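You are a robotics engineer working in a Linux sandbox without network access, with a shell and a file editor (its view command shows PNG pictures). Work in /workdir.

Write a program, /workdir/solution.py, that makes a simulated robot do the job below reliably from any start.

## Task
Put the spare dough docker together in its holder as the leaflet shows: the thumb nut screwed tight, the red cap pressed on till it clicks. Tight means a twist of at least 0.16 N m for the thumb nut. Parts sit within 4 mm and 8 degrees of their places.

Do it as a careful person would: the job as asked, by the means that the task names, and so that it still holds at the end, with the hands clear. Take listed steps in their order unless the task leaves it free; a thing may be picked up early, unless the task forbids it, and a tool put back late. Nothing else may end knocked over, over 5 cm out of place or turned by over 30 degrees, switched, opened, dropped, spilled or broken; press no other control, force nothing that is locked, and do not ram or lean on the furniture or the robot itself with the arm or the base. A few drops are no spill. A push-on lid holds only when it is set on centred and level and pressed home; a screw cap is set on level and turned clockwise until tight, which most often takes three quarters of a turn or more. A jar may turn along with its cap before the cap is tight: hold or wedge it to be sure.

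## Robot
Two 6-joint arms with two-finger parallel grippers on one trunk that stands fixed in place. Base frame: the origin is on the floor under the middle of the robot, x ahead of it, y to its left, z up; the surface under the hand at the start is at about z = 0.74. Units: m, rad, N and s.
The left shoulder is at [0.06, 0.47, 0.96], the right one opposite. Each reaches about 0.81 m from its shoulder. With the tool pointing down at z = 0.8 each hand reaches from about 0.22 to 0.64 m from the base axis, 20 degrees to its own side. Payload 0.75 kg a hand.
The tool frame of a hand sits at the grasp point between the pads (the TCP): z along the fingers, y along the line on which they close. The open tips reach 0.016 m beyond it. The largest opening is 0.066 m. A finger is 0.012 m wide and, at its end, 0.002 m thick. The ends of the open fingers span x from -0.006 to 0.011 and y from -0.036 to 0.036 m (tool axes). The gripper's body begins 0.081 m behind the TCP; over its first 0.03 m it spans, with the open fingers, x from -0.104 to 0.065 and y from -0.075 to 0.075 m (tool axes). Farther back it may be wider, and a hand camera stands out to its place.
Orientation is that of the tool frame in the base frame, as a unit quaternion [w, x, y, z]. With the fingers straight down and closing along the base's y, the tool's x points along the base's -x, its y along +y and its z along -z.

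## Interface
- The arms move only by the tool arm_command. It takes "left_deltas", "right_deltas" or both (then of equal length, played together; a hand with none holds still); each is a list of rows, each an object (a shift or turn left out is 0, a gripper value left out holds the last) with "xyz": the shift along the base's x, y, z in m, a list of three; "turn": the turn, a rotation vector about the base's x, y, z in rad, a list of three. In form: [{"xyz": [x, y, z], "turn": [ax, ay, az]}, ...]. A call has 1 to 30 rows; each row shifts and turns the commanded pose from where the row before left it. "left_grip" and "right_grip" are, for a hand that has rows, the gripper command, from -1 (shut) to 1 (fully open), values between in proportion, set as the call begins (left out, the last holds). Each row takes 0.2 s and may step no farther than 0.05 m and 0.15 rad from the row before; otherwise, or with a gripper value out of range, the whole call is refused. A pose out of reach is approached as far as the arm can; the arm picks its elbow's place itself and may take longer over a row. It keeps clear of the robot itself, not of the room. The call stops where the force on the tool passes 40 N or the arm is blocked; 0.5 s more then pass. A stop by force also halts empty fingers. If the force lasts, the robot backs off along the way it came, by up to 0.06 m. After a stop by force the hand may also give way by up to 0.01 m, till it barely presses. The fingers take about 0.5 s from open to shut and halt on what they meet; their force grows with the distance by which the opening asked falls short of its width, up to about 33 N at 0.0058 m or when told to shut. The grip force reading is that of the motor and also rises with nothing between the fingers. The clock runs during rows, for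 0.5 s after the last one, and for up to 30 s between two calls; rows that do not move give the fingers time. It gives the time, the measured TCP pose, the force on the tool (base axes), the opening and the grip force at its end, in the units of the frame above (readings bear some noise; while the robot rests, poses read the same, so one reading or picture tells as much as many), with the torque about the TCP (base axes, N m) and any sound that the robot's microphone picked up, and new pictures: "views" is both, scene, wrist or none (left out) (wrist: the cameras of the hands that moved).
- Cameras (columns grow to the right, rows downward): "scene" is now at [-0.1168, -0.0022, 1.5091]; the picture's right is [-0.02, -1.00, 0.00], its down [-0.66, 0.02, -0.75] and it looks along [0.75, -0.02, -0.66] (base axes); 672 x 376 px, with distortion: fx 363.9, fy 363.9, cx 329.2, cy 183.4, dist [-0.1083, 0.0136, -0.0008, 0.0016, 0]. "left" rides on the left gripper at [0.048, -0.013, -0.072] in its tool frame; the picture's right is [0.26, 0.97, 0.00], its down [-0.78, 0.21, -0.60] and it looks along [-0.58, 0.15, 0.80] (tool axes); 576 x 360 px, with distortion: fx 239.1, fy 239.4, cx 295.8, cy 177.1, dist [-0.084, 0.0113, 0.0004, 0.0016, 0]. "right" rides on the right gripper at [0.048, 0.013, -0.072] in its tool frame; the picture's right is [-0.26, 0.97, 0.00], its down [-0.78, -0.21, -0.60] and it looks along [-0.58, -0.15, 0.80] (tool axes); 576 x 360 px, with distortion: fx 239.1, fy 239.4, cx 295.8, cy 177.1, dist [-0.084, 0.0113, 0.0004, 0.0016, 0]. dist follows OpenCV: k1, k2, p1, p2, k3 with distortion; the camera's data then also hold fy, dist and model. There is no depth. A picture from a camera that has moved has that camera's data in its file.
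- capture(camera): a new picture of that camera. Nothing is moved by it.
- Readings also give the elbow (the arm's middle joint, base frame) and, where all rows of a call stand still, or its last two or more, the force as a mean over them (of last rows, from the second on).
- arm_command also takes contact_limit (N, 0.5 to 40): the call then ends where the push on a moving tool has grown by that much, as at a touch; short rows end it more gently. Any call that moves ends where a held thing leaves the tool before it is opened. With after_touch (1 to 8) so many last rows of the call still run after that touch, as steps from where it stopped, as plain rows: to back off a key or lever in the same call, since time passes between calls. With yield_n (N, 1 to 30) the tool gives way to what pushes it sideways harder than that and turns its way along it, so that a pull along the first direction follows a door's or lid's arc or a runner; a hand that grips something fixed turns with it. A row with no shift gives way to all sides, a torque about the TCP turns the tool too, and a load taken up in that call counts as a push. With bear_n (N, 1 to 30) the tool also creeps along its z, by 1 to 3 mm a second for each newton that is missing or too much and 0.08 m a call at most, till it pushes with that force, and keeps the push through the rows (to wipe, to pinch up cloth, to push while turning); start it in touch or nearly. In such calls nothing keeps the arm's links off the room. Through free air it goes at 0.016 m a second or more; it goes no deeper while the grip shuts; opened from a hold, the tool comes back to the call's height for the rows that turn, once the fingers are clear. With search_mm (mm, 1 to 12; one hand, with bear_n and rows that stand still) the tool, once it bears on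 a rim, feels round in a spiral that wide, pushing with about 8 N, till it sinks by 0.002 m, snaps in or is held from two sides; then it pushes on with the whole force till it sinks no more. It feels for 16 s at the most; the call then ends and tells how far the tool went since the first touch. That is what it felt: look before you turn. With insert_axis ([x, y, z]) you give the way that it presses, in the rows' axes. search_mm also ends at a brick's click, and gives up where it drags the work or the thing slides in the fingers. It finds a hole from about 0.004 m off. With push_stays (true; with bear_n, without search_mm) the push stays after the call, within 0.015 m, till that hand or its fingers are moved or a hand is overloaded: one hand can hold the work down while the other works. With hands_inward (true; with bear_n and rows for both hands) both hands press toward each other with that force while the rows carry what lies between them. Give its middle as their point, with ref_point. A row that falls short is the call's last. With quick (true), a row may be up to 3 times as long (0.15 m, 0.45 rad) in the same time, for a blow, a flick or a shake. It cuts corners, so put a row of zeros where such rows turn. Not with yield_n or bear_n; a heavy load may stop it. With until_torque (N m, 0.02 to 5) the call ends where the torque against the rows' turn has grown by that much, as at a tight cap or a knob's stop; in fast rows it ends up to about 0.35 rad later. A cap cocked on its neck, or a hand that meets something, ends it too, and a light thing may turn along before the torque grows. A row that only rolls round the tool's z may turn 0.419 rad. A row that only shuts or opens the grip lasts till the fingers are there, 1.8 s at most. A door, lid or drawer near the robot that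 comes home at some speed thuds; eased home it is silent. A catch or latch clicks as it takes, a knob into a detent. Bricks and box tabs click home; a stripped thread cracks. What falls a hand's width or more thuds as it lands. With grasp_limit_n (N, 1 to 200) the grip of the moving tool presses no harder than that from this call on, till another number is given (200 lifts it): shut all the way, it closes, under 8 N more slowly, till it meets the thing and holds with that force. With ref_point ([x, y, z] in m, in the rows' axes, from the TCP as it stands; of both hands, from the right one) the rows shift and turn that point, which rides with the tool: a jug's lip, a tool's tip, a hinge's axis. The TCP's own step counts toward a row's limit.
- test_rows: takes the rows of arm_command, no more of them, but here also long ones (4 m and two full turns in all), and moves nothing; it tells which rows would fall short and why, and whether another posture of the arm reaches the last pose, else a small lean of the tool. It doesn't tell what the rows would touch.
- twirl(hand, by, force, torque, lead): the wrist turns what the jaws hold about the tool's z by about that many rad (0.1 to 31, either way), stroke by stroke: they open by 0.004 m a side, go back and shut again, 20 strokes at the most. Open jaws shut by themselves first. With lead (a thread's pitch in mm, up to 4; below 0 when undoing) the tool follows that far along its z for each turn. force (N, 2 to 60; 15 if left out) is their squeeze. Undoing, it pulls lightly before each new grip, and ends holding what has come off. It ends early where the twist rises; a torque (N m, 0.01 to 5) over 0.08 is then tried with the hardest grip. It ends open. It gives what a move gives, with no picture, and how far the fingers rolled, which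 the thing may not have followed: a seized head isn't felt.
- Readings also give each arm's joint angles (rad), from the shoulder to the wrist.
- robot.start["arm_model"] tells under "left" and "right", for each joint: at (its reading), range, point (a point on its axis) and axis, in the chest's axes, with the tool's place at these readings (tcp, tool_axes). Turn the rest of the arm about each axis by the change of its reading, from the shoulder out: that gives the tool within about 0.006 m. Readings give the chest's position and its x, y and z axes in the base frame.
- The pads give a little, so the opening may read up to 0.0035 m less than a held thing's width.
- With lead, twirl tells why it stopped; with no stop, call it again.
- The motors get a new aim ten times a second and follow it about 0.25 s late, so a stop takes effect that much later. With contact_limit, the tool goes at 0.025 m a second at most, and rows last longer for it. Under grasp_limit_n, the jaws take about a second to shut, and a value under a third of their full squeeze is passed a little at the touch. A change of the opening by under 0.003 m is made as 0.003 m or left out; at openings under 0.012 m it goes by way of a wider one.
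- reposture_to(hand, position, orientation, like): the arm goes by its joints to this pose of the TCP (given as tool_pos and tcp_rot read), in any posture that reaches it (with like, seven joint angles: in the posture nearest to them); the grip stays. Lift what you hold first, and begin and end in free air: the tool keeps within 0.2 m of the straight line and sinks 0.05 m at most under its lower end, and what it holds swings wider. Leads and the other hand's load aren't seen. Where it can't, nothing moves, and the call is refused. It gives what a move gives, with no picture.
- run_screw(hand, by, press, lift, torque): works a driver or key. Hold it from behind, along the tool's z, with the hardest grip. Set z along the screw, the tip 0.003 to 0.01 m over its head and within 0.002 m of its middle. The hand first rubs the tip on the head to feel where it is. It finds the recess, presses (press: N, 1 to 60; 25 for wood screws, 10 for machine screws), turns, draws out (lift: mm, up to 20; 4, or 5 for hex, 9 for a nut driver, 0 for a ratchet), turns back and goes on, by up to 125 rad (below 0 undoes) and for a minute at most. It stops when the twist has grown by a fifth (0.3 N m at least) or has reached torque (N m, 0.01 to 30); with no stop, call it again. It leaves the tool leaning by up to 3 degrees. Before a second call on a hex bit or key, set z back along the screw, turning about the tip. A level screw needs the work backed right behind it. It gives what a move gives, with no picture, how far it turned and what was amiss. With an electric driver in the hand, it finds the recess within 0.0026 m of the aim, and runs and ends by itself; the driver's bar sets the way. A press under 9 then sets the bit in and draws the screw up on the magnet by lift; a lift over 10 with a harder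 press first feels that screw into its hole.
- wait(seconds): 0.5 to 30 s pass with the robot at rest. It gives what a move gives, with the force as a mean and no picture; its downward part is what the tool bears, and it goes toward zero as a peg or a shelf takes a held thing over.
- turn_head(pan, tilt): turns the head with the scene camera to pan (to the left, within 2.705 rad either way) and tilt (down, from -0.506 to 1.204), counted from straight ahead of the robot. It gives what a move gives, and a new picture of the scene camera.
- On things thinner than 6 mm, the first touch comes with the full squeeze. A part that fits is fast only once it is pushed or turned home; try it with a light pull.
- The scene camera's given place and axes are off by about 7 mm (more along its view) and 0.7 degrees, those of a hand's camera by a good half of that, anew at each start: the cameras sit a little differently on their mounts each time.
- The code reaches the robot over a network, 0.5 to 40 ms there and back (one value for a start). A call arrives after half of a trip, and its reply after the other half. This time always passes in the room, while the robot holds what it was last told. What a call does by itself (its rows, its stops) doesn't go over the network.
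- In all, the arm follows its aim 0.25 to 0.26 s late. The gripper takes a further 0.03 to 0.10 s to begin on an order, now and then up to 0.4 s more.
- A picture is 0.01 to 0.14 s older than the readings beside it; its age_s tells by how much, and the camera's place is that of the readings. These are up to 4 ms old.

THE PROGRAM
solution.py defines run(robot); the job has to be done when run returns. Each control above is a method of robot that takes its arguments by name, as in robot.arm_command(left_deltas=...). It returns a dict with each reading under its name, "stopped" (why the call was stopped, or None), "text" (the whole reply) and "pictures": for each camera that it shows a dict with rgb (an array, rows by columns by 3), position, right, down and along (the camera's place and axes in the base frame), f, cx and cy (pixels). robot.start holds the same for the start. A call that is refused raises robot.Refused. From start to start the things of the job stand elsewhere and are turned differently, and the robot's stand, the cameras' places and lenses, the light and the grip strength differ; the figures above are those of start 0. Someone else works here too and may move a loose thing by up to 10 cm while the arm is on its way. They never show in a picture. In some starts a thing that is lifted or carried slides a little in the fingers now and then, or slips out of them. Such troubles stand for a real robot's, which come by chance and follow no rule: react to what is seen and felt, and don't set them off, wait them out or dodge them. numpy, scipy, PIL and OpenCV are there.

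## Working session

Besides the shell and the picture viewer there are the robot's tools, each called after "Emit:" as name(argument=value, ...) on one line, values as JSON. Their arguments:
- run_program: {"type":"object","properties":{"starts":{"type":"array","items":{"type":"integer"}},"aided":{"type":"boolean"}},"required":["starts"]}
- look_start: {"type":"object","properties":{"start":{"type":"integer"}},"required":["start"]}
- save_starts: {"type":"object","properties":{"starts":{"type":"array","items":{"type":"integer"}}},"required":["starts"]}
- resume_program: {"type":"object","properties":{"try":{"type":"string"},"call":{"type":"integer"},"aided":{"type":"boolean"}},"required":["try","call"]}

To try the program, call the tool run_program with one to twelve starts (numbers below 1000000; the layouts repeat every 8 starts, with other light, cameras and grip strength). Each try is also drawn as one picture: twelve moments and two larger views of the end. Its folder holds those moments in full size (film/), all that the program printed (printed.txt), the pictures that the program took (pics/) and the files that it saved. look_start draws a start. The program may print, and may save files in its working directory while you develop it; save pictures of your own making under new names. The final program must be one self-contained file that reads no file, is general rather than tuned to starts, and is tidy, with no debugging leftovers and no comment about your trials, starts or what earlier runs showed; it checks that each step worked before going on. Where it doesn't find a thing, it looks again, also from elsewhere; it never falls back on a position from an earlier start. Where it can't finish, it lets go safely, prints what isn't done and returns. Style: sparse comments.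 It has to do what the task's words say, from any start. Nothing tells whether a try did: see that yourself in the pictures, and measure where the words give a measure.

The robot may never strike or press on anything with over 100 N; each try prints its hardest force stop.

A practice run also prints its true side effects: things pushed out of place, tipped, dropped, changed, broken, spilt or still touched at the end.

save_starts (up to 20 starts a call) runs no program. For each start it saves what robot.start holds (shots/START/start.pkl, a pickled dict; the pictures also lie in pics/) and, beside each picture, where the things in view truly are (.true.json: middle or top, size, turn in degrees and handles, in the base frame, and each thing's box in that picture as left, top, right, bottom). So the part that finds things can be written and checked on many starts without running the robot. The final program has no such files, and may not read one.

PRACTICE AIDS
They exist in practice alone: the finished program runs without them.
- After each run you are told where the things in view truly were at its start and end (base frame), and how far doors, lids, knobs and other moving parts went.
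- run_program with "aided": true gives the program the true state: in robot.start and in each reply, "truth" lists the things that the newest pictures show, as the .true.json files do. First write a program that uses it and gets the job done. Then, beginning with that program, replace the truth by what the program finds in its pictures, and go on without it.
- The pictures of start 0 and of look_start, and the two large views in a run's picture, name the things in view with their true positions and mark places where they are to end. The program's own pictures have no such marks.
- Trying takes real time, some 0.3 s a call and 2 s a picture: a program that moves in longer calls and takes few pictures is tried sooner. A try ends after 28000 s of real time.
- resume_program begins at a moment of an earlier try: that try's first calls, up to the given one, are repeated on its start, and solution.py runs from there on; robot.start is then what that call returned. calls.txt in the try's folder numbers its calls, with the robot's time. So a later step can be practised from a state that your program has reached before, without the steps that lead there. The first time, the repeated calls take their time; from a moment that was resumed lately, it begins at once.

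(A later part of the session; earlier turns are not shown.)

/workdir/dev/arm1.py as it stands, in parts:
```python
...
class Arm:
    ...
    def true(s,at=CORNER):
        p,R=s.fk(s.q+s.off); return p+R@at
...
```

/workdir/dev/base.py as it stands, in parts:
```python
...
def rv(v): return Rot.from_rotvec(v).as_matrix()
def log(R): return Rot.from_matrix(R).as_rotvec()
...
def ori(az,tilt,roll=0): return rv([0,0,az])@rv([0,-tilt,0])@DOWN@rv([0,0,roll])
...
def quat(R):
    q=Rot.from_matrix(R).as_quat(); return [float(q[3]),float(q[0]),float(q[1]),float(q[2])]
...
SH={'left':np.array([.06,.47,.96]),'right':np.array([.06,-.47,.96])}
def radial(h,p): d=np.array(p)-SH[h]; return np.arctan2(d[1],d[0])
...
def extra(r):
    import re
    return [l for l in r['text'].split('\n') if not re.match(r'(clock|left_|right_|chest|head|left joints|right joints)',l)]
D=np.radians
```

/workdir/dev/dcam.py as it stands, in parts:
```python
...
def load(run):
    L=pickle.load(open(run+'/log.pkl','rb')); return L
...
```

View /tmp/m.png

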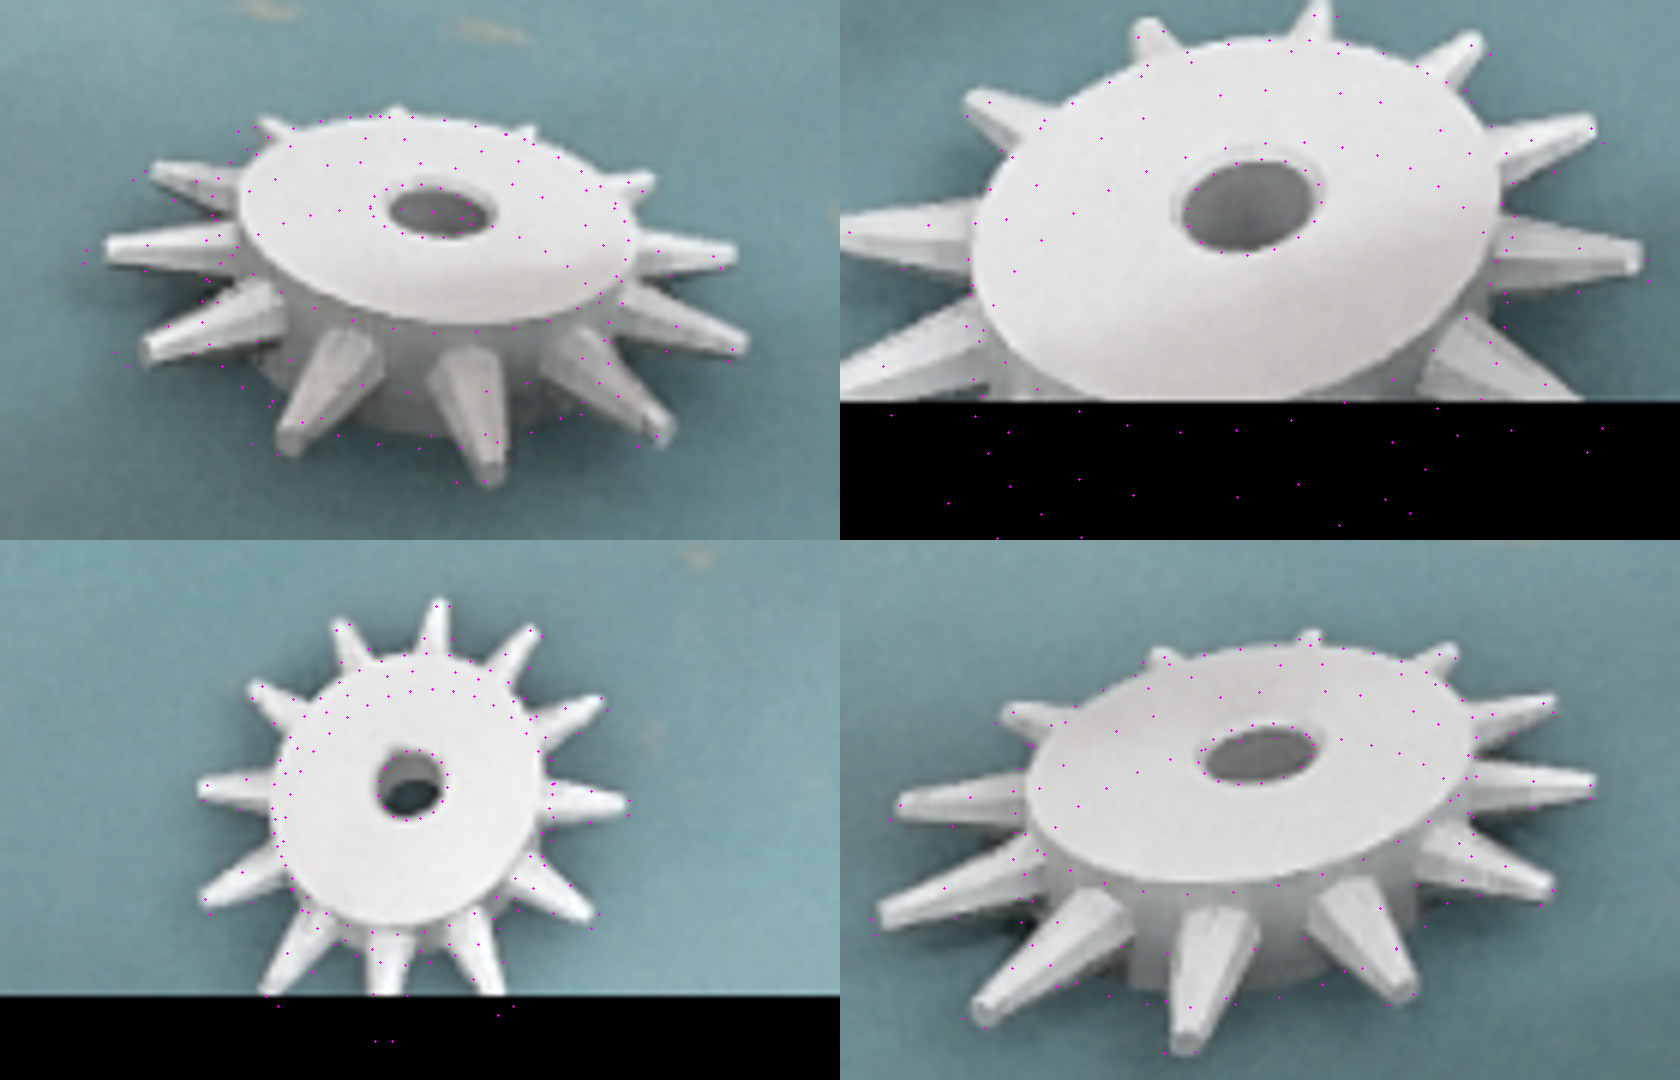

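```bash
cd /workdir; python3 - <<'E'
import json,pickle
for s in (8,):
    T=json.load(open(f'shots/{s}/pics/000_scene.true.json'))
    for t in (T if isinstance(T,list) else T['things']): print(t)
import glob
for s in range(16):
    T=json.load(open(f'shots/{s}/pics/000_scene.true.json'))
    T=T if isinstance(T,list) else T['things']
    print(s,sorted({(t['name'][:7],t['centre'][2]) for t in T}),[(t['centre'],t['yaw']) for t in T if 'frame' in t['name']])
E
cat runs/006_start8/printed.txt | tail -60
```

```text
{'name': 'brass bush', 'centre': [0.665, -0.129, 0.744], 'size': [0.016, 0.016, 0.009], 'yaw': -69.0, 'tilt': 0, 'foot_top_z': [0.74, 0.749], 'box': [422, 141, 427, 146]}
{'name': 'spiked wheel', 'centre': [0.421, 0.05, 0.745], 'size': [0.056, 0.056, 0.01], 'yaw': -72.0, 'tilt': 0, 'foot_top_z': [0.74, 0.75], 'box': [341, 190, 362, 208]}
{'name': 'wheel spacer', 'centre': [0.48, -0.126, 0.744], 'size': [0.022, 0.022, 0.009], 'yaw': -65.0, 'tilt': 0, 'foot_top_z': [0.74, 0.749], 'box': [416, 188, 425, 197]}
{'name': 'spiked wheel', 'centre': [0.421, 0.158, 0.745], 'size': [0.056, 0.056, 0.01], 'yaw': -59.0, 'tilt': 0, 'foot_top_z': [0.74, 0.75], 'box': [300, 183, 321, 201]}
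{'name': 'wheel spacer', 'centre': [0.548, -0.141, 0.744], 'size': [0.022, 0.022, 0.009], 'yaw': -106.0, 'tilt': 0, 'foot_top_z': [0.74, 0.749], 'box': [423, 170, 432, 179]}
{'name': 'spiked wheel', 'centre': [0.475, 0.254, 0.745], 'size': [0.056, 0.056, 0.01], 'yaw': -92.0, 'tilt': 0, 'foot_top_z': [0.74, 0.75], 'box': [270, 163, 290, 179]}
{'name': 'wheel spacer', 'centre': [0.518, -0.361, 0.744], 'size': [0.022, 0.022, 0.009], 'yaw': -82.0, 'tilt': 0, 'foot_top_z': [0.74, 0.749], 'box': [503, 192, 513, 200]}
{'name': 'spiked wheel', 'centre': [0.525, 0.021, 0.745], 'size': [0.056, 0.056, 0.01], 'yaw': -48.0, 'tilt': 0, 'foot_top_z': [0.74, 0.75], 'box': [357, 162, 378, 179]}
{'name': 'wheel spacer', 'centre': [0.535, -0.207, 0.744], 'size': [0.022, 0.022, 0.009], 'yaw': -79.0, 'tilt': 0, 'foot_top_z': [0.74, 0.749], 'box': [447, 178, 456, 186]}
{'name': 'spiked wheel', 'centre': [0.563, 0.134, 0.745], 'size': [0.056, 0.056, 0.01], 'yaw': -75.0, 'tilt': 0, 'foot_top_z': [0.74, 0.75], 'box': [320, 147, 340, 161]}
{'name': 'wheel spacer', 'centre': [0.59, -0.275, 0.744], 'size': [0.022, 0.022, 0.009], 'yaw': -83.0, 'tilt': 0, 'foot_top_z': [0.74, 0.749], 'box': [471, 166, 479, 175]}
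{'name': 'spiked wheel', 'centre': [0.6, 0.237, 0.745], 'size': [0.056, 0.056, 0.01], 'yaw': -36.0, 'tilt': 0, 'foot_top_z': [0.74, 0.75], 'box': [288, 133, 307, 146]}
{'name': 'brass bush', 'centre': [0.607, -0.228, 0.744], 'size': [0.016, 0.016, 0.009], 'yaw': -76.0, 'tilt': 0, 'foot_top_z': [0.74, 0.749], 'box': [455, 161, 462, 166]}
{'name': 'thumb nut', 'centre': [0.356, -0.3, 0.746], 'size': [0.03, 0.03, 0.012], 'yaw': -129.0, 'tilt': 0, 'foot_top_z': [0.74, 0.752], 'box': [483, 238, 498, 252]}
{'name': 'axle cap', 'centre': [0.547, -0.299, 0.748], 'size': [0.016, 0.016, 0.016], 'yaw': -114.0, 'tilt': 0, 'foot_top_z': [0.74, 0.756], 'box': [482, 180, 489, 187]}
{'name': 'docker frame', 'centre': [0.626, -0.07, 0.838], 'size': [0.024, 0.199, 0.172], 'yaw': -90.0, 'tilt': 0, 'foot_top_z': [0.752, 0.924], 'box': [400, 100, 416, 170]}
0 [('axle ca', 0.748), ('brass b', 0.744), ('docker ', 0.838), ('spiked ', 0.745), ('thumb n', 0.746), ('wheel s', 0.744)] [([0.626, -0.07, 0.838], -90.0)]
1 [('axle ca', 0.748), ('brass b', 0.744), ('docker ', 0.838), ('spiked ', 0.745), ('thumb n', 0.746), ('wheel s', 0.744)] [([0.625, 0.03, 0.838], -90.0)]
2 [('axle ca', 0.748), ('brass b', 0.744), ('docker ', 0.838), ('spiked ', 0.745), ('thumb n', 0.746), ('wheel s', 0.744)] [([0.626, 0.03, 0.838], -90.0)]
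3 [('axle ca', 0.748), ('brass b', 0.744), ('docker ', 0.838), ('spiked ', 0.745), ('thumb n', 0.746), ('wheel s', 0.744)] [([0.626, 0.03, 0.838], -90.0)]
4 [('axle ca', 0.748), ('brass b', 0.744), ('docker ', 0.838), ('spiked ', 0.745), ('thumb n', 0.746), ('wheel s', 0.744)] [([0.626, -0.07, 0.838], -90.0)]
5 [('axle ca', 0.748), ('brass b', 0.744), ('docker ', 0.838), ('spiked ', 0.745), ('thumb n', 0.746), ('wheel s', 0.744)] [([0.626, -0.07, 0.838], -90.0)]
6 [('axle ca', 0.748), ('brass b', 0.744), ('docker ', 0.838), ('spiked ', 0.745), ('thumb n', 0.746), ('wheel s', 0.744)] [([0.626, -0.07, 0.838], -90.0)]
7 [('axle ca', 0.748), ('brass b', 0.744), ('docker ', 0.838), ('spiked ', 0.745), ('thumb n', 0.746), ('wheel s', 0.744)] [([0.626, 0.03, 0.838], -90.0)]
8 [('axle ca', 0.748), ('brass b', 0.744), ('docker ', 0.838), ('spiked ', 0.745), ('thumb n', 0.746), ('wheel s', 0.744)] [([0.626, -0.07, 0.838], -90.0)]
9 [('axle ca', 0.748), ('brass b', 0.744), ('docker ', 0.838), ('spiked ', 0.745), ('thumb n', 0.746), ('wheel s', 0.744)] [([0.626, 0.03, 0.838], -90.0)]
10 [('axle ca', 0.748), ('brass b', 0.744), ('docker ', 0.838), ('spiked ', 0.745), ('thumb n', 0.746), ('wheel s', 0.744)] [([0.626, 0.03, 0.838], -90.0)]
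11 [('axle ca', 0.748), ('brass b', 0.744), ('docker ', 0.838), ('spiked ', 0.745), ('thumb n', 0.746), ('wheel s', 0.744)] [([0.626, 0.03, 0.838], -90.0)]
12 [('axle ca', 0.748), ('brass b', 0.744), ('docker ', 0.838), ('spiked ', 0.745), ('thumb n', 0.746), ('wheel s', 0.744)] [([0.626, -0.07, 0.838], -90.0)]
13 [('axle ca', 0.748), ('brass b', 0.744), ('docker ', 0.838), ('spiked ', 0.745), ('thumb n', 0.746), ('wheel s', 0.744)] [([0.626, -0.07, 0.838], -90.0)]
14 [('axle ca', 0.748), ('brass b', 0.744), ('docker ', 0.838), ('spiked ', 0.745), ('thumb n', 0.746), ('wheel s', 0.744)] [([0.626, -0.07, 0.838], -90.0)]
15 [('axle ca', 0.748), ('brass b', 0.744), ('docker ', 0.838), ('spiked ', 0.745), ('thumb n', 0.746), ('wheel s', 0.744)] [([0.626, 0.03, 0.838], -90.0)]
{'name': 'brass bush', 'centre': [0.608, -0.229, 0.745], 'size': [0.016, 0.016, 0.009], 'yaw': -77.0, 'tilt': 0, 'foot_top_z': [0.74, 0.749]}
in hand [ 6.5058 -1.6191 14.4267]
up #15 true [ 605.7 -229.8  963.3] e [-3. 37. 10.  4.  0. -3.] F=[-0.4, -0.2, -2.1] T=[0.07, -0.12, -0.04] w=0.0147 gf=26.0
   seek 0 dq [  0.2  12.1  46.2   0.9 -83.2  -4.7] res [-0.   8.3 -2.9 -4.7  6.9  4.8] e [ 0.  8. -6. 12.] [ 0.1 -0.5 -4.8]
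   seek 1 dq [ 0.  -8.3  2.9  4.7 -6.9 -4.8] res [-0.5  8.7  0.7 -9.8  1.3  8.7] e [-1. 35. -5. 13.] [ 0.6 -1.2 -5.8]
   seek 0 dq [  0.5  11.1  29.7   9.2 -51.4  -8. ] res [  3.2  -4.8   8.6  -6.3 -10.    6. ] e [-1.  3.  3.  3.] [-1.4  0.7  0.7]
   seek 1 dq [-3.2  4.8 -8.6  6.3 10.  -6. ] res [ 1.7  0.6  3.8 -4.3 -1.   8. ] e [ 6.  4. 18. -4.] [-1.  -0.  -1.9]
   seek 2 dq [-1.7 -0.6 -3.8  4.3  1.  -8. ] res [ 0.7  0.9 -3.  -4.6  6.2  9.8] e [ 6. 36. 15.  2.] [-0.1 -0.1 -0.1]
{'name': 'brass bush', 'centre': [0.534, -0.069, 0.94], 'size': [0.016, 0.016, 0.009], 'yaw': -61.0, 'tilt': 0, 'foot_top_z': [0.936, 0.945]} [ 0.5348 -0.0701  0.9403]
   seek 0 dq [ -0.7   9.9  16.7   4.3 -30.7  -9.4] res [-2.2  4.2  0.4  0.9 -4.3 -1.5] e [ 4.  8.  4. -1.] [ 1.1 -0.7 -2.2]
   seek 1 dq [ 2.2 -4.2 -0.4 -0.9  4.3  1.5] res [-0.3  5.4 -8.7 -3.8  6.8  5.7] e [-1. 41.  6.  9.] [ 1.2  0.3 -0.6]
   seek 2 dq [ 0.3 -5.4  8.7  3.8 -6.8 -5.7] res [ 1.  -3.2 -6.4 -5.9  6.9  9.7] e [-0. 39. -3.  6.] [0.4 0.5 3.7]
   seek 3 dq [-1.   3.2  6.4  5.9 -6.9 -9.7] res [-0.3 -4.4  2.8  3.1  0.8  2.6] e [4. 4. 0. 8.] [-0.6 -0.4  1.4]
{'name': 'brass bush', 'centre': [0.534, -0.069, 0.933], 'size': [0.016, 0.016, 0.009], 'yaw': -61.0, 'tilt': 0, 'foot_top_z': [0.928, 0.937]} [ 0.5344 -0.0704  0.9329]
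dz 0 part [-0.1 -0.4  3.5] #28 true [532.8 -70.  923.9] e [ 3.  4.  3.  5.  4. -2.] F=[0.2, 0.2, 1.1] T=[-0.1, 0.07, 0.02] w=0.0147 gf=26.3
dz -0.003 part [ 0.4 -0.3  1.8] #29 true [533.3 -69.9 922.2] e [ 2.  4. -0.  7.  8. -3.] F=[-0.4, 0.7, 1.5] T=[-0.1, 0.08, 0.02] w=0.0147 gf=26.0
dz -0.006 part [ 0.6 -0.4 -1.9] #30 true [533.5 -70.  918.5] e [ 2.  5. -1.  6.  9. -5.] F=[-0.5, -0.1, 1.4] T=[-0.1, 0.06, 0.05] w=0.0147 gf=25.9
dz -0.01 part [ 0.5 -0.5 -6.5] #31 true [533.5 -70.1 913.9] e [ 2.  5.  2.  9.  3. -5.] F=[1.6, -0.4, 2.0] T=[-0.1, 0.04, -0.01] w=0.0147 gf=25.8
dz -0.015 part [  0.6  -0.7 -10.6] #32 true [533.5 -70.3 909.8] e [ 2.  4.  2.  9.  5. -7.] F=[0.2, 0.7, 1.9] T=[-0.13, 0.07, 0.01] w=0.0147 gf=25.8
dz -0.025 part [  1.4   0.1 -20.2] #33 true [534.3 -69.5 900.2] e [  2.   7.  -6.  11.  10. -10.] F=[-0.8, -0.5, 3.1] T=[-0.12, 0.13, -0.02] w=0.0147 gf=26.3
{'name': 'brass bush', 'centre': [0.536, -0.068, 0.904], 'size': [0.016, 0.016, 0.009], 'yaw': -61.0, 'tilt': 0, 'foot_top_z': [0.899, 0.908]} {'name': 'docker frame', 'centre': [0.626, -0.07, 0.838], 'size': [0.024, 0.199, 0.172], 'yaw': -90.0, 'tilt': 0, 'foot_top_z': [0.752, 0.924]}
   seek 0 dq [  2.6  33.5  29.1 -12.9 -61.8  11.5] res [ -0.6   4.8 -10.3  -8.    9.8  11.5] e [ -1.   9. -10.  17.] [ 1.5  0.1 -0.2]
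z 0.880 part [  1.4   0.1 -44.2] #35 true [534.3 -69.5 876.2] e [ -1.   9. -10.  -8.  17.  11.] F=[0.6, -0.5, 1.4] T=[-0.07, 0.14, -0.05] w=0.0147 gf=26.2
   seek 0 dq [  0.6  29.3  25.1   6.  -58.7  -9.4] res [-1.7 -6.3  5.1 -3.9  2.8  5.6] e [-2.  2. -5. 20.] [-0.3 -1.8  1.5]
z 0.860 part [ -0.3  -1.9 -62.5] #36 true [532.7 -71.5 857.9] e [-2.  2. -5. -4. 20.  6.] F=[1.2, 0.7, 1.6] T=[-0.08, 0.09, 0.01] w=0.0147 gf=25.7
   seek 0 dq [  1.7  43.    5.3   1.  -49.9  -2.6] res [ -1.5   2.1   6.7  17.9 -13.2 -21.5] e [-4.  5.  2.  7.] [-0.2 -0.4 -2.1]
z 0.840 part [ -0.1  -0.4 -86. ] #37 true [532.8 -70.1 834.4] e [ -4.   5.   2.  18.   7. -21.] F=[0.8, -0.2, 2.3] T=[-0.07, 0.1, -0.01] w=0.0147 gf=25.5
{'name': 'brass bush', 'centre': [0.534, -0.069, 0.838], 'size': [0.016, 0.016, 0.009], 'yaw': -61.0, 'tilt': 3, 'foot_top_z': [0.833, 0.843]} {'name': 'docker frame', 'centre': [0.625, -0.07, 0.838], 'size': [0.024, 0.199, 0.172], 'yaw': -90.0, 'tilt': 0, 'foot_top_z': [0.752, 0.924]}
{'name': 'brass bush', 'centre': [0.534, -0.069, 0.78], 'size': [0.016, 0.016, 0.009], 'yaw': -61.0, 'tilt': 0, 'foot_top_z': [0.776, 0.785]} {'name': 'docker frame', 'centre': [0.625, -0.07, 0.838], 'size': [0.024, 0.199, 0.172], 'yaw': -90.0, 'tilt': 0, 'foot_top_z': [0.752, 0.924]}
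   seek 0 dq [   6.2  323.6  178.5  -35.8 -525.3   38.1] res [ 4.8  6.3 -3.9 -2.3  6.   0.8] e [ 1.  6. -7. 11.] [-1.5 -2.4 -3.1]
{'name': 'spiked wheel', 'centre': [0.6, 0.237, 0.745], 'size': [0.056, 0.056, 0.01], 'yaw': -36.0, 'tilt': 0, 'foot_top_z': [0.74, 0.75]}
   seek 0 dq [ -4.8  65.3  -4.3  25.  -69.3 -23.5] res [ -2.8  -2.   -6.6  15.1   3.3 -18.4] e [ 1.  4.  7. 14.] [2.8 0.8 3. ]
   seek 1 dq [  2.8   2.    6.6 -15.1  -3.3  18.4] res [ -3.2   0.7   6.  -30.9  -8.8  30.6] e [-2.  5. -1.  5.] [-0.4  1.8 -1.2]
   seek 0 dq [  3.2  29.1 -12.   30.5 -14.9 -30.1] res [ -1.8   1.   -0.6 -12.7  11.1  15.9] e [-4.  6.  7. 17.] [-1.1  1.3 -1.9]
   seek 0 dq [  1.8  16.7  -3.7  12.5 -24.5 -15.8] res [ -0.2   2.1  -1.2 -26.4  -2.6  22.8] e [-4.  8.  6. 14.] [ 0.2 -0.5 -0.5]
   seek 1 dq [  0.2  -2.1   1.2  26.4   2.6 -22.8] res [ 0.4  2.2 -1.2 -5.3  0.4  9. ] e [-1. 28. -2. -3.] [-0.2 -0.3 -0.9]
down #50 true [599.8 236.7 740. ] e [-1. 28. -2. -5. -3.  9.] F=[1.2, -0.4, -0.8] T=[-0.11, -0.08, 0.04] w=0.066 gf=0.1
shut #52 true [600.3 234.8 744. ] e [  1.  21.  -2. -17.   0.  19.] F=[0.8, 0.3, -0.2] T=[-0.01, -0.15, -0.03] w=0.0437 gf=25.9
{'name': 'spiked wheel', 'centre': [0.603, 0.238, 0.749], 'size': [0.056, 0.056, 0.01], 'yaw': -33.0, 'tilt': 12, 'foot_top_z': [0.738, 0.761]}
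in hand [ 5.5906  3.9549 13.341 ]
up #54 true [599.5 238.2 964.6] e [  1.  40.   3. -11.   6.  11.] F=[0.8, 0.4, -2.5] T=[0.02, -0.11, 0.0] w=0.0437 gf=26.1
   seek 0 dq [   2.1  -54.   156.2   -4.6 -126.6    0.1] res [-1.4 25.1 -7.1  4.9  2.5 -2.1] e [ -5.  51. -10.   8.] [  0.6  -0.4 -15.1]
   seek 1 dq [  1.4 -25.1   7.1  -4.9  -2.5   2.1] res [ 1.7 -1.7 -0.6 -4.1  4.5  1.1] e [ -4.  49. -11.  12.] [-0.9  0.   0.9]
   seek 0 dq [ -1.7  -0.8  65.5   3.6 -66.8  -0.4] res [ -2.2   0.3 -13.7  -0.9  12.9  -0.6] e [  2.  50. -24.  25.] [1.3 0.9 4.1]
   seek 1 dq [  2.2  -0.3  13.7   0.9 -12.9   0.6] res [ -2.1   0.   23.2   3.1 -20.3  -0.7] e [-6. 25. -1.  4.] [ 0.5  1.3 -7.3]
   seek 2 dq [  2.1  -0.  -23.2  -3.1  20.3   0.7] res [ 2.2 -0.1 -2.   3.2  5.7 -4.6] e [-5. 25. 12.  3.] [-1.9 -1.   0.2]
{'name': 'spiked wheel', 'centre': [0.534, -0.073, 0.941], 'size': [0.056, 0.056, 0.01], 'yaw': -58.0, 'tilt': 11, 'foot_top_z': [0.929, 0.952]} [ 0.5331 -0.071   0.9412]
   seek 0 dq [ -2.2   1.7  29.   -3.4 -34.2   4.9] res [  3.    0.3   8.5   3.6 -14.7  -6.7] e [  5.   0.   7. -10.] [-1.4 -2.2 -1.8]
   seek 1 dq [-3.  -0.3 -8.5 -3.6 14.7  6.7] res [-4.6  0.2 -9.   1.5  4.9 -4.8] e [ 1. 25.  3.  8.] [2.7 1.5 3.1]
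   seek 2 dq [ 4.6 -0.2  9.  -1.5 -4.9  4.8] res [  3.   -0.4 -10.8  -0.5  23.2   0.2] e [-2. 24. -4. 13.] [-2.7 -0.2  1.8]
   seek 3 dq [ -3.    0.4  10.8   0.5 -23.2  -0.2] res [ 3.5  6.2 -5.2 -0.6 -2.3  3.9] e [  5.   6. -10.  12.] [-1.1 -2.3 -1.8]
{'name': 'spiked wheel', 'centre': [0.534, -0.074, 0.93], 'size': [0.056, 0.056, 0.01], 'yaw': -59.0, 'tilt': 14, 'foot_top_z': [0.917, 0.943]} [ 0.5338 -0.0724  0.9302]
   ! 67 arm_command ['stopped in row 2 (left hand): the held thing left the tool; the commanded pose is now the measured one'] stopped in row 2 (left hand): the held thing left the tool; the commanded pose is now the measured one
dz 0 part [ 5.2  5.9 -1.8] #67 true [536.5 -65.8 917.2] e [-9. 12. -3. -5.  8.  7.] F=[2.2, -1.8, 0.5] T=[-0.01, 0.1, -0.06] w=0.0166 gf=26.3
dz -0.003 part [ 6.   5.7 -1.8] #68 true [537.3 -66.  917.2] e [-9. 11. -8. -5. 10.  7.] F=[2.9, -2.3, 2.3] T=[0.02, 0.1, -0.01] w=0.0166 gf=25.7
dz -0.006 part [ 6.3  5.4 -2.3] #69 true [537.5 -66.3 916.7] e [ -9.   9. -10.  -5.  10.  13.] F=[0.1, 0.5, 5.8] T=[0.0, 0.16, -0.02] w=0.0166 gf=25.5
dz -0.01 part [ 6.7  5.2 -3.1] #70 true [537.9 -66.5 915.9] e [-10.   5. -11.  -5.  10.  11.] F=[1.2, -0.7, 6.8] T=[0.03, 0.13, 0.01] w=0.0168 gf=26.3
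dz -0.015 part [ 6.8  4.9 -3.5] #71 true [538.1 -66.9 915.5] e [-10.  -1. -11.  -3.  10.  10.] F=[0.7, -0.1, 9.0] T=[0.03, 0.18, 0.01] w=0.0168 gf=26.2
dz -0.025 part [ 8.1  3.9 -4.9] #72 true [539.4 -68.  914. ] e [-10.  -9. -19.  -3.  11.   5.] F=[-2.1, 2.5, 11.8] T=[0.09, 0.11, -0.06] w=0.0168 gf=26.0
{'name': 'spiked wheel', 'centre': [0.537, -0.063, 0.936], 'size': [0.056, 0.056, 0.01], 'yaw': -48.0, 'tilt': 90, 'foot_top_z': [0.897, 0.975]} {'name': 'docker frame', 'centre': [0.625, -0.07, 0.838], 'size': [0.024, 0.199, 0.172], 'yaw': -89.0, 'tilt': 1, 'foot_top_z': [0.752, 0.924]}
```

```bash
cd /workdir; cat > dev/arm2.py <<'E'
IDX=[0,1,3,4,5,6]
CAL={'left':np.r_[D([1.07,.09,-.26,-3.04,-.13,-1.21]),D([-0.17,-0.14,0.02]),np.array([7.3,-2.7,-5.9])/1e3],'right':np.r_[D([.37,-.25,.24,-.21,-1.13,4.4]),D([0.31,-0.04,0.02]),np.array([-4.4,2.6,11.])/1e3]}
CORNER=np.array([.010,0,.016])
UP=np.array([0,0,1.])
class Arm:
    def __init__(s,bot,h):
        s.bot=bot; s.h=h; st=bot.robot.start
        if 'arm_model' not in st: st=pickle.load(open('/workdir/shots/8/start.pkl','rb'))
        s.sg=-1 if h=='left' else 1
        m=st['arm_model'][h]; chest=np.array(st['chest position'])
        s.at=np.array(m['at'])[IDX]; s.rng=np.array(m['range'])[IDX]
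        s.pt=np.array(m['point'])[IDX]+chest; s.ax=np.array(m['axis'])[IDX]; s.ax/=np.linalg.norm(s.ax,axis=1,keepdims=True)
        s.p0=np.array(m['tcp'])+chest; s.R0=Rot.from_matrix(np.array(m['tool_axes']).T).as_matrix()
        s.off=CAL[h][:6]
        s.sync()
    def sync(s): s.cp,s.cR=s.pose; s.qc=s.q
    def fk(s,q,jac=False):
        R=np.eye(3); t=np.zeros(3); A=[];P=[]
        for a,p,d in zip(s.ax,s.pt,np.asarray(q)-s.at):
            A.append(R@a); P.append(R@p+t)
            Rj=rv(a*d); t=t+R@(p-Rj@p); R=R@Rj
        p=R@s.p0+t; Rt=R@s.R0
        if not jac: return p,Rt
        A=np.array(A);P=np.array(P)
        return p,Rt,np.vstack([np.cross(A,p-P).T,A.T])
    def ik(s,p,R,q):
        q=np.array(q,float)
        for i in range(100):
            a,B,J=s.fk(q,True)
            e=np.r_[p-a,0.2*log(R@B.T)]; J=J*np.array([1,1,1,.2,.2,.2])[:,None]
            if np.linalg.norm(e)<1e-5: break
            dq=J.T@np.linalg.solve(J@J.T+1e-5*np.eye(6),e)
            q=np.clip(q+dq/max(1,np.abs(dq).max()/0.3),s.rng[:,0],s.rng[:,1])
        return q,np.linalg.norm(e)
    def aim(s,P,tilt,at=CORNER,yaw=0,R=None,seed=None):
        az=radial(s.h,P)
        if R is None: R=ori(az+yaw,tilt)
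        q,e=s.ik(P-R@at,R,[az*s.sg,.5,1.4,0,.3,0] if seed is None else seed+s.off)
        assert e<1e-3,(P,e)
        return q-s.off
    @property
    def pose(s): return pose(s.bot.r,s.h)
    def true(s,at=CORNER):
        p,R=s.fk(s.q+s.off); return p+R@at
    @property
    def R(s): return s.fk(s.q+s.off)[1]
    @property
    def q(s):
        q=np.array(s.bot.r[s.h+'_joint angles'])[IDX]
        p,R=s.pose; a,B,J=s.fk(q,True)
        W=np.array([1/1e-4]*3+[1/8e-4]*3)
        A=np.vstack([J*W[:,None],np.eye(6)/3e-4]); b=np.r_[np.r_[p-a,log(R@B.T)]*W,np.zeros(6)]
        return q+np.linalg.lstsq(A,b,rcond=None)[0]
    def lags(s,q):
        r=np.linalg.norm(s.fk(q)[0][:2]-SH[s.h][:2])
        return np.array([[2.5,10+45*r,14,3,7,3],[-2.5,4,-3,-3,-3,-3]])*1e-3
    def send(s,qs,pad=1,step=.025,**k):
        rws=[]
        for q in qs:
            p,R=s.fk(q); n=int(np.ceil(max(np.linalg.norm(p-s.cp)/step,np.abs(q-s.qc).max()/.08,1e-9)))
            for f in np.arange(1,n+1)/n:
                p,R=s.fk(s.qc+(q-s.qc)*f)
                rws.append({'xyz':(p-s.cp).tolist(),'turn':log(R@s.cR.T).tolist()}); s.cp,s.cR=p,R
            s.qc=q
        if 'grip' in k: k[s.h+'_grip']=k.pop('grip')
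        rws+=[{}]*pad
        for i in range(0,len(rws),30):
            r=s.bot.call('arm_command',**{s.h+'_deltas':rws[i:i+30]},**k)
            if 'now the measured' in r['text']: s.sync(); break
        return r
    def posture(s,q):
        p,R=s.fk(q)
        r=s.bot.call('reposture_to',hand=s.h,position=list(map(float,p)),orientation=quat(R),like=[float(x) for x in np.insert(q,2,0)])
        s.cp,s.cR,s.qc=p,R,q
        return r
    def lead(s,qt,q,boost=0):
        d=qt-q; L=s.lags(qt)
        return np.where(np.abs(d)>2e-4,qt-np.where(d>0,L[1],L[0])+boost*np.sign(d),q-L.mean(0))
    def go(s,qs,**k):
        q=s.q; out=[]
        for qt in qs: out.append(s.lead(qt,q)); q=qt
        return s.send(out,**k)
    def trim(s,P,at,tol,n=8,**k):
        """tol: radial, sideways, vertical"""
        boost=np.zeros(6)
        for i in range(n+1):
            q=s.q; p,R,J=s.fk(q+s.off,True); X=p+R@at
            B=rv([0,0,radial(s.h,X)]).T; e=B@(P-X)
            bad=np.abs(e)>tol
            if s.bot.verbose: print('     trim',i,(e*1e3).round(1),((q-s.qc)*1e3).round(0))
            if not bad.any() or i==n: return e
            J=B@(J[:3]+np.cross(J[3:].T,R@at).T)
            js=[j for j,f in zip((4,0,1),bad) if f]
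            d=np.zeros(6); d[js]=np.linalg.solve(J[bad][:,js],e[bad])
            s.send([s.lead(q+d,q,boost)],**k)
            moved=(s.q-q)*np.sign(d)
            boost=np.where((d!=0)&(moved<np.abs(d)/3),boost+np.array([.7,3,2,1,2,1])*1e-3,0)
    def sink(s,dz,at,**k):
        q=s.q; r=np.linalg.norm((s.true(at)-SH[s.h])[:2]); d=np.zeros(6); d[1]=dz/r
        return s.send([s.lead(q+d,q)],**k)
    def grip(s,w,**k): return s.send([],pad=3,grip=float(np.clip(w/.033-1,-1,1)),**k)
    def show(s,msg='',at=CORNER,ref=0):
        r=s.bot.r; h=s.h
        print(f"{msg} #{len(s.bot.LOG)-1} true {((s.true(at)-ref)*1e3).round(1)} e {((s.q-s.qc)*1e3).round(0)} F={r[h+'_contact_force']} T={r[h+'_ft_torque']} w={r[h+'_grip_width']} gf={r[h+'_grip_force']}")
class Bot:
    def __init__(s,robot):
        s.robot=robot; s.r=robot.start; s.LOG=[('start',{},s.r)]; s.verbose=True
        s.arm={h:Arm(s,h) for h in ('left','right')}
    def call(s,name,**k):
        r=getattr(s.robot,name)(**k)
        if name=='capture': r={**s.r,**r}
        else: r={'truth':s.r.get('truth'),**r}
        s.r=r; s.LOG.append((name,k,r))
        ex=[l for l in extra(r) if not l.startswith('pictures')]
        if ex and name!='capture' or r['stopped']: print('   !',len(s.LOG)-1,name,ex,r['stopped'])
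        return r
    def look(s,h): return s.call('capture',camera=h)['pictures'][h]
    def save(s): pickle.dump(s.LOG,open('log.pkl','wb'))
    def truth(s,name,near):
        T=[t for t in s.r['truth'] if t['name']==name]
        if T: return min(T,key=lambda t:np.linalg.norm(np.array(t['centre'])-near))
    def tell(s,name,near):
        t=s.truth(name,near); print('   truth',t and (name,t['centre'],'yaw',t['yaw'],'tilt',t['tilt'])); return t
def run(robot):
    b=Bot(robot)
    try: work(b)
    finally: b.save()
E
cat > dev/w1.py <<'E'
TILT=D(49)
H={'brass bush':.009,'spiked wheel':.01,'wheel spacer':.009,'thumb nut':.012,'axle cap':.016}
W={'brass bush':.016,'spiked wheel':.036,'wheel spacer':.022,'thumb nut':.03,'axle cap':.016}
TIP=np.array([.535,-.07,.924])
def home(a): return a.aim(np.array([.42,.40*(1 if a.h=='left' else -1),.99]),TILT)
def pick(b,a,name,xy):
    P=np.r_[xy,.74]; wheel='spiked' in name
    a.go([a.aim(np.r_[xy,.97],TILT),a.aim(P+.06*UP,TILT)],grip=float((W[name]+(.008 if wheel else .014))/.033-1)); b.look(a.h)
    t=b.tell(name,P); P[:2]=t['centre'][:2]; yaw=0
    if wheel: yaw=(D(t['yaw']+15)-radial(a.h,P)+D(15))%D(30)-D(15); print('yaw',np.degrees(yaw))
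    q=a.aim(P+.02*UP,TILT,yaw=yaw); print('q',np.degrees(q).round(1))
    a.go([q]); a.show('above',ref=P)
    q=a.aim(P+.013*UP,TILT,yaw=yaw,seed=q); a.go([q]); a.show('above',ref=P)
    z=.0045 if wheel else .0
    a.trim(P+(z+.008)*UP+.003*np.r_[np.cos(radial(a.h,P)),np.sin(radial(a.h,P)),0],CORNER,[.0012,.001,.004])
    for i in range(4):
        dz=a.true()[2]-.74-z
        if dz<.0007: break
        a.sink(dz+.001*i,CORNER); a.show('sink',ref=P)
    b.look(a.h)
    a.grip(0); a.show('shut',ref=P); b.look(a.h); t=b.tell(name,P)
    G=a.true(); R=a.R; c=np.array(t['centre']) if t else P+.005*UP
    at=CORNER+R.T@(c-G); at[1]=0; ax=R.T@UP; print('in hand',at*1e3,ax)
    a.go([a.aim(P+.06*UP,TILT,yaw=yaw,seed=q),a.aim(np.r_[xy,.97],TILT)]); a.show('up')
    return at,ax
def level(a,P,ax,yaw=0):
    R=ori(radial(a.h,P)+yaw,TILT); return rv(np.cross(R@ax,UP))@R
def over(b,a,name,at,ax,yaw=0):
    h=H[name]; R=level(a,TIP,ax,yaw); base=TIP+h/2*UP
    a.go([a.aim(base+.04*UP,0,at,R=R)]); a.show('over',at,base)
    a.go([a.aim(base+.012*UP,0,at,R=R)]); a.show('over',at,base)
    a.trim(base+.006*UP,at,[.0005,.0005,.003],n=12); b.look(a.h); b.tell(name,TIP); print('tilt',np.degrees(np.arccos((a.R@ax)[2])))
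    return R,base
def place(b,a,name,at,ax,seat):
    h=H[name]; R,base=over(b,a,name,at,ax)
    for i in range(6):
        a.sink(.004,at); a.show('sink',at,base)
        if a.true(at)[2]<base[2]-.01: break
    b.look(a.h); b.tell(name,TIP)
    if a.true(at)[2]>base[2]-.008: raise SystemExit
    zend=seat+h/2+.002
    while a.true(at)[2]>zend+.003:
        z0=a.true(at)[2]; z=max(zend,z0-.025)
        a.go([a.aim(np.r_[TIP[:2],zz],0,at,R=R) for zz in np.linspace(z0,z,4)[1:]],step=.008); a.show('down',at,np.r_[TIP[:2],seat+h/2])
        if a.true(at)[2]>z0-.001: break
    b.look(a.h); b.tell(name,TIP)
    a.grip(W[name]+.012); b.look(a.h); b.tell(name,np.r_[TIP[:2],seat+h/2]); b.tell('docker frame',TIP)
    leave(a)
def leave(a):
    P=a.true(); u=np.r_[P[:2]-SH[a.h][:2],0]; u/=np.linalg.norm(u)
    a.go([a.aim(P-.008*u+.012*UP,TILT),a.aim(P-.045*u+.03*UP,TILT),a.aim(np.r_[(P-.06*u)[:2],.97],TILT),home(a)])
def work(b):
    L,R=b.arm['left'],b.arm['right']
    L.posture(home(L));R.posture(home(R))
    wheels=[[.421,.05],[.421,.158],[.475,.254],[.525,.021],[.563,.134],[.6,.237]]
    sp=[[.48,-.126],[.518,-.361],[.535,-.207],[.548,-.141],[.59,-.275]]
    seq=[(R,'brass bush',[.607,-.228])]
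    for i in range(6):
        seq.append((L,'spiked wheel',wheels[i]))
        if i<5: seq.append((R,'wheel spacer',sp[i]))
    seq.append((R,'brass bush',[.665,-.129]))
    seat=.7755
    for a,name,xy in seq[:6]:
        print('=====',name,xy)
        at,ax=pick(b,a,name,xy); place(b,a,name,at,ax,seat); seat+=H[name]
    b.look('scene')
E
cat dev/base.py dev/arm2.py dev/w1.py > solution.py
```

```text
(no output)
```

Emit:
run_program(starts=[8], aided=true)

```text
start 8: the program ran to its end; ended at 231 s after 174 calls; force stops 0; side effects: furador spacer is still touched; picture: runs/008_start8/film.png
truly, at the start (base frame, m): brass bush middle [0.665, -0.129, 0.744], turned -69.0 degrees; spiked wheel middle [0.421, 0.05, 0.745], turned -72.0 degrees; wheel spacer middle [0.48, -0.126, 0.744], turned -65.0 degrees; spiked wheel middle [0.421, 0.158, 0.745], turned -59.0 degrees; wheel spacer middle [0.548, -0.141, 0.744], turned -106.0 degrees; spiked wheel middle [0.475, 0.254, 0.745], turned -92.0 degrees; wheel spacer middle [0.518, -0.361, 0.744], turned -82.0 degrees; spiked wheel middle [0.525, 0.021, 0.745], turned -48.0 degrees; wheel spacer middle [0.535, -0.207, 0.744], turned -79.0 degrees; spiked wheel middle [0.563, 0.134, 0.745], turned -75.0 degrees; wheel spacer middle [0.59, -0.275, 0.744], turned -83.0 degrees; spiked wheel middle [0.6, 0.237, 0.745], turned -36.0 degrees; brass bush middle [0.607, -0.228, 0.744], turned -76.0 degrees; thumb nut middle [0.356, -0.3, 0.746], turned -129.0 degrees; axle cap middle [0.547, -0.299, 0.748], turned -114.0 degrees; docker frame middle [0.626, -0.07, 0.838], turned -90.0 degrees
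truly, at the end (base frame, m): brass bush middle [0.665, -0.129, 0.744], turned -69.0 degrees; spiked wheel middle [0.534, -0.069, 0.79], turned -82.0 degrees; wheel spacer middle [0.534, -0.069, 0.799], turned -66.0 degrees; spiked wheel middle [0.534, -0.069, 0.809], turned -65.0 degrees; wheel spacer middle [0.548, -0.141, 0.744], turned -106.0 degrees; spiked wheel middle [0.475, 0.254, 0.745], turned -92.0 degrees; wheel spacer middle [0.538, -0.069, 0.928], turned -56.0 degrees; spiked wheel middle [0.525, 0.021, 0.745], turned -48.0 degrees; wheel spacer middle [0.535, -0.207, 0.744], turned -79.0 degrees; spiked wheel middle [0.563, 0.134, 0.745], turned -75.0 degrees; wheel spacer middle [0.59, -0.275, 0.744], turned -83.0 degrees; spiked wheel middle [0.6, 0.237, 0.745], turned -36.0 degrees; brass bush middle [0.535, -0.069, 0.78], turned -63.0 degrees; thumb nut middle [0.356, -0.3, 0.746], turned -129.0 degrees; axle cap middle [0.547, -0.299, 0.748], turned -114.0 degrees; docker frame middle [0.625, -0.07, 0.838], turned -91.0 degrees
    trim 1 [-0.4  0.8 -2.1] [ 0. -1.  5. -1. 10. -0.]
sink #150 true [ 0.  -0.9  2.9] e [-0. -2.  7.  0. -1.  0.] F=[1.7, 0.7, 0.2] T=[-0.02, -0.02, 0.0] w=0.0345 gf=0.1
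sink #151 true [-0.7 -1.   1.3] e [ 0. -1.  6. -0.  0.  0.] F=[0.6, 0.5, 2.8] T=[-0.07, 0.11, -0.03] w=0.0345 gf=0.0
sink #152 true [-0.8 -1.1  1.4] e [ 0. -3.  7.  1. -2. -1.] F=[-2.1, 0.0, 5.7] T=[-0.13, 0.13, -0.02] w=0.0345 gf=0.0
sink #153 true [-0.7 -1.   1.4] e [ 0. -4.  6. -0. -3. -0.] F=[-2.5, -0.8, 7.2] T=[0.03, 0.0, 0.09] w=0.0345 gf=0.0
shut #155 true [-0.7 -0.5  1.5] e [ 2. -4.  6.  2. -3. -2.] F=[-1.2, -1.1, 6.2] T=[-0.03, 0.03, 0.04] w=0.0207 gf=26.3
   truth ('wheel spacer', [0.519, -0.362, 0.745], 'yaw', -82.0, 'tilt', 0)
in hand [ 6.2803  0.     14.9285] [-0.7666  0.0024 -0.6422]
up #157 true [ 517.9 -360.1  972.4] e [  1.  26.  14.  13.  -5. -14.] F=[1.9, 0.5, -2.1] T=[0.0, -0.04, 0.04] w=0.0207 gf=26.3
over #158 true [-5.4 -0.  37.3] e [  4.  -5.  36.  -6. -11.   8.] F=[-3.3, -2.9, -1.0] T=[0.12, -0.06, 0.01] w=0.0207 gf=26.1
over #159 true [-2.4 -1.9  8.4] e [  1.   0.  15.  13.  -4. -13.] F=[0.7, 0.4, 1.5] T=[-0.02, 0.07, 0.01] w=0.0207 gf=26.1
     trim 0 [ 3.  -0.1 -2.4] [  1.   0.  15.  13.  -4. -13.]
     trim 1 [ 1.1  0.  -4. ] [-0. 21. 10.  2.  7. -1.]
     trim 2 [ 0.7 -0.1 -1. ] [0. 0. 9. 0. 6. 1.]
     trim 3 [ 0.  -0.6 -1.6] [  2.  21.   6. -18.   6.  19.]
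     trim 4 [ 0.1 -0.9 -1.7] [ 3. 20.  7.  7.  1. -5.]
     trim 5 [ 0.2 -1.1 -1.6] [ 5. 21.  6.  4.  2. -3.]
     trim 6 [ 0.7 -1.2 -0.7] [ 5. 21.  8.  5.  2. -6.]
     trim 7 [-0.3  0.1 -1.9] [  6.  21.   5. -16.   5.  18.]
   truth ('wheel spacer', [0.536, -0.07, 0.937], 'yaw', -55.0, 'tilt', 2)
tilt 1.533608797112641
sink #168 true [ 0.6 -0.7  2.6] e [ -0.   6.   7. -15.   0.  14.] F=[0.2, -0.2, 1.5] T=[-0.09, 0.04, 0.0] w=0.0207 gf=26.1
sink #169 true [ 0.9 -1.2 -0.7] e [  0.   3.   5. -14.   2.  16.] F=[-0.5, -0.9, 4.3] T=[-0.02, 0.11, -0.01] w=0.0207 gf=25.7
sink #170 true [ 1.9 -0.5 -0.4] e [ 0.  1. -1. -2.  4.  3.] F=[-4.6, -3.6, 5.7] T=[0.08, -0.07, 0.01] w=0.0207 gf=26.1
sink #171 true [ 2.7  0.3 -0.6] e [ 0.  1. -0.  0.  5.  0.] F=[-4.7, -4.6, 5.2] T=[0.12, -0.06, 0.02] w=0.0207 gf=25.3
sink #172 true [ 2.9  0.6 -0.4] e [ 0. -2.  4. -2.  2.  2.] F=[-3.8, -4.3, 5.0] T=[0.11, -0.05, -0.02] w=0.0207 gf=25.2
sink #173 true [ 3.   0.6 -0.5] e [-0. -2.  4.  0.  4.  0.] F=[-4.9, -4.7, 5.5] T=[0.1, -0.03, 0.02] w=0.0207 gf=25.4
   truth ('wheel spacer', [0.538, -0.069, 0.928], 'yaw', -56.0, 'tilt', 0)
```

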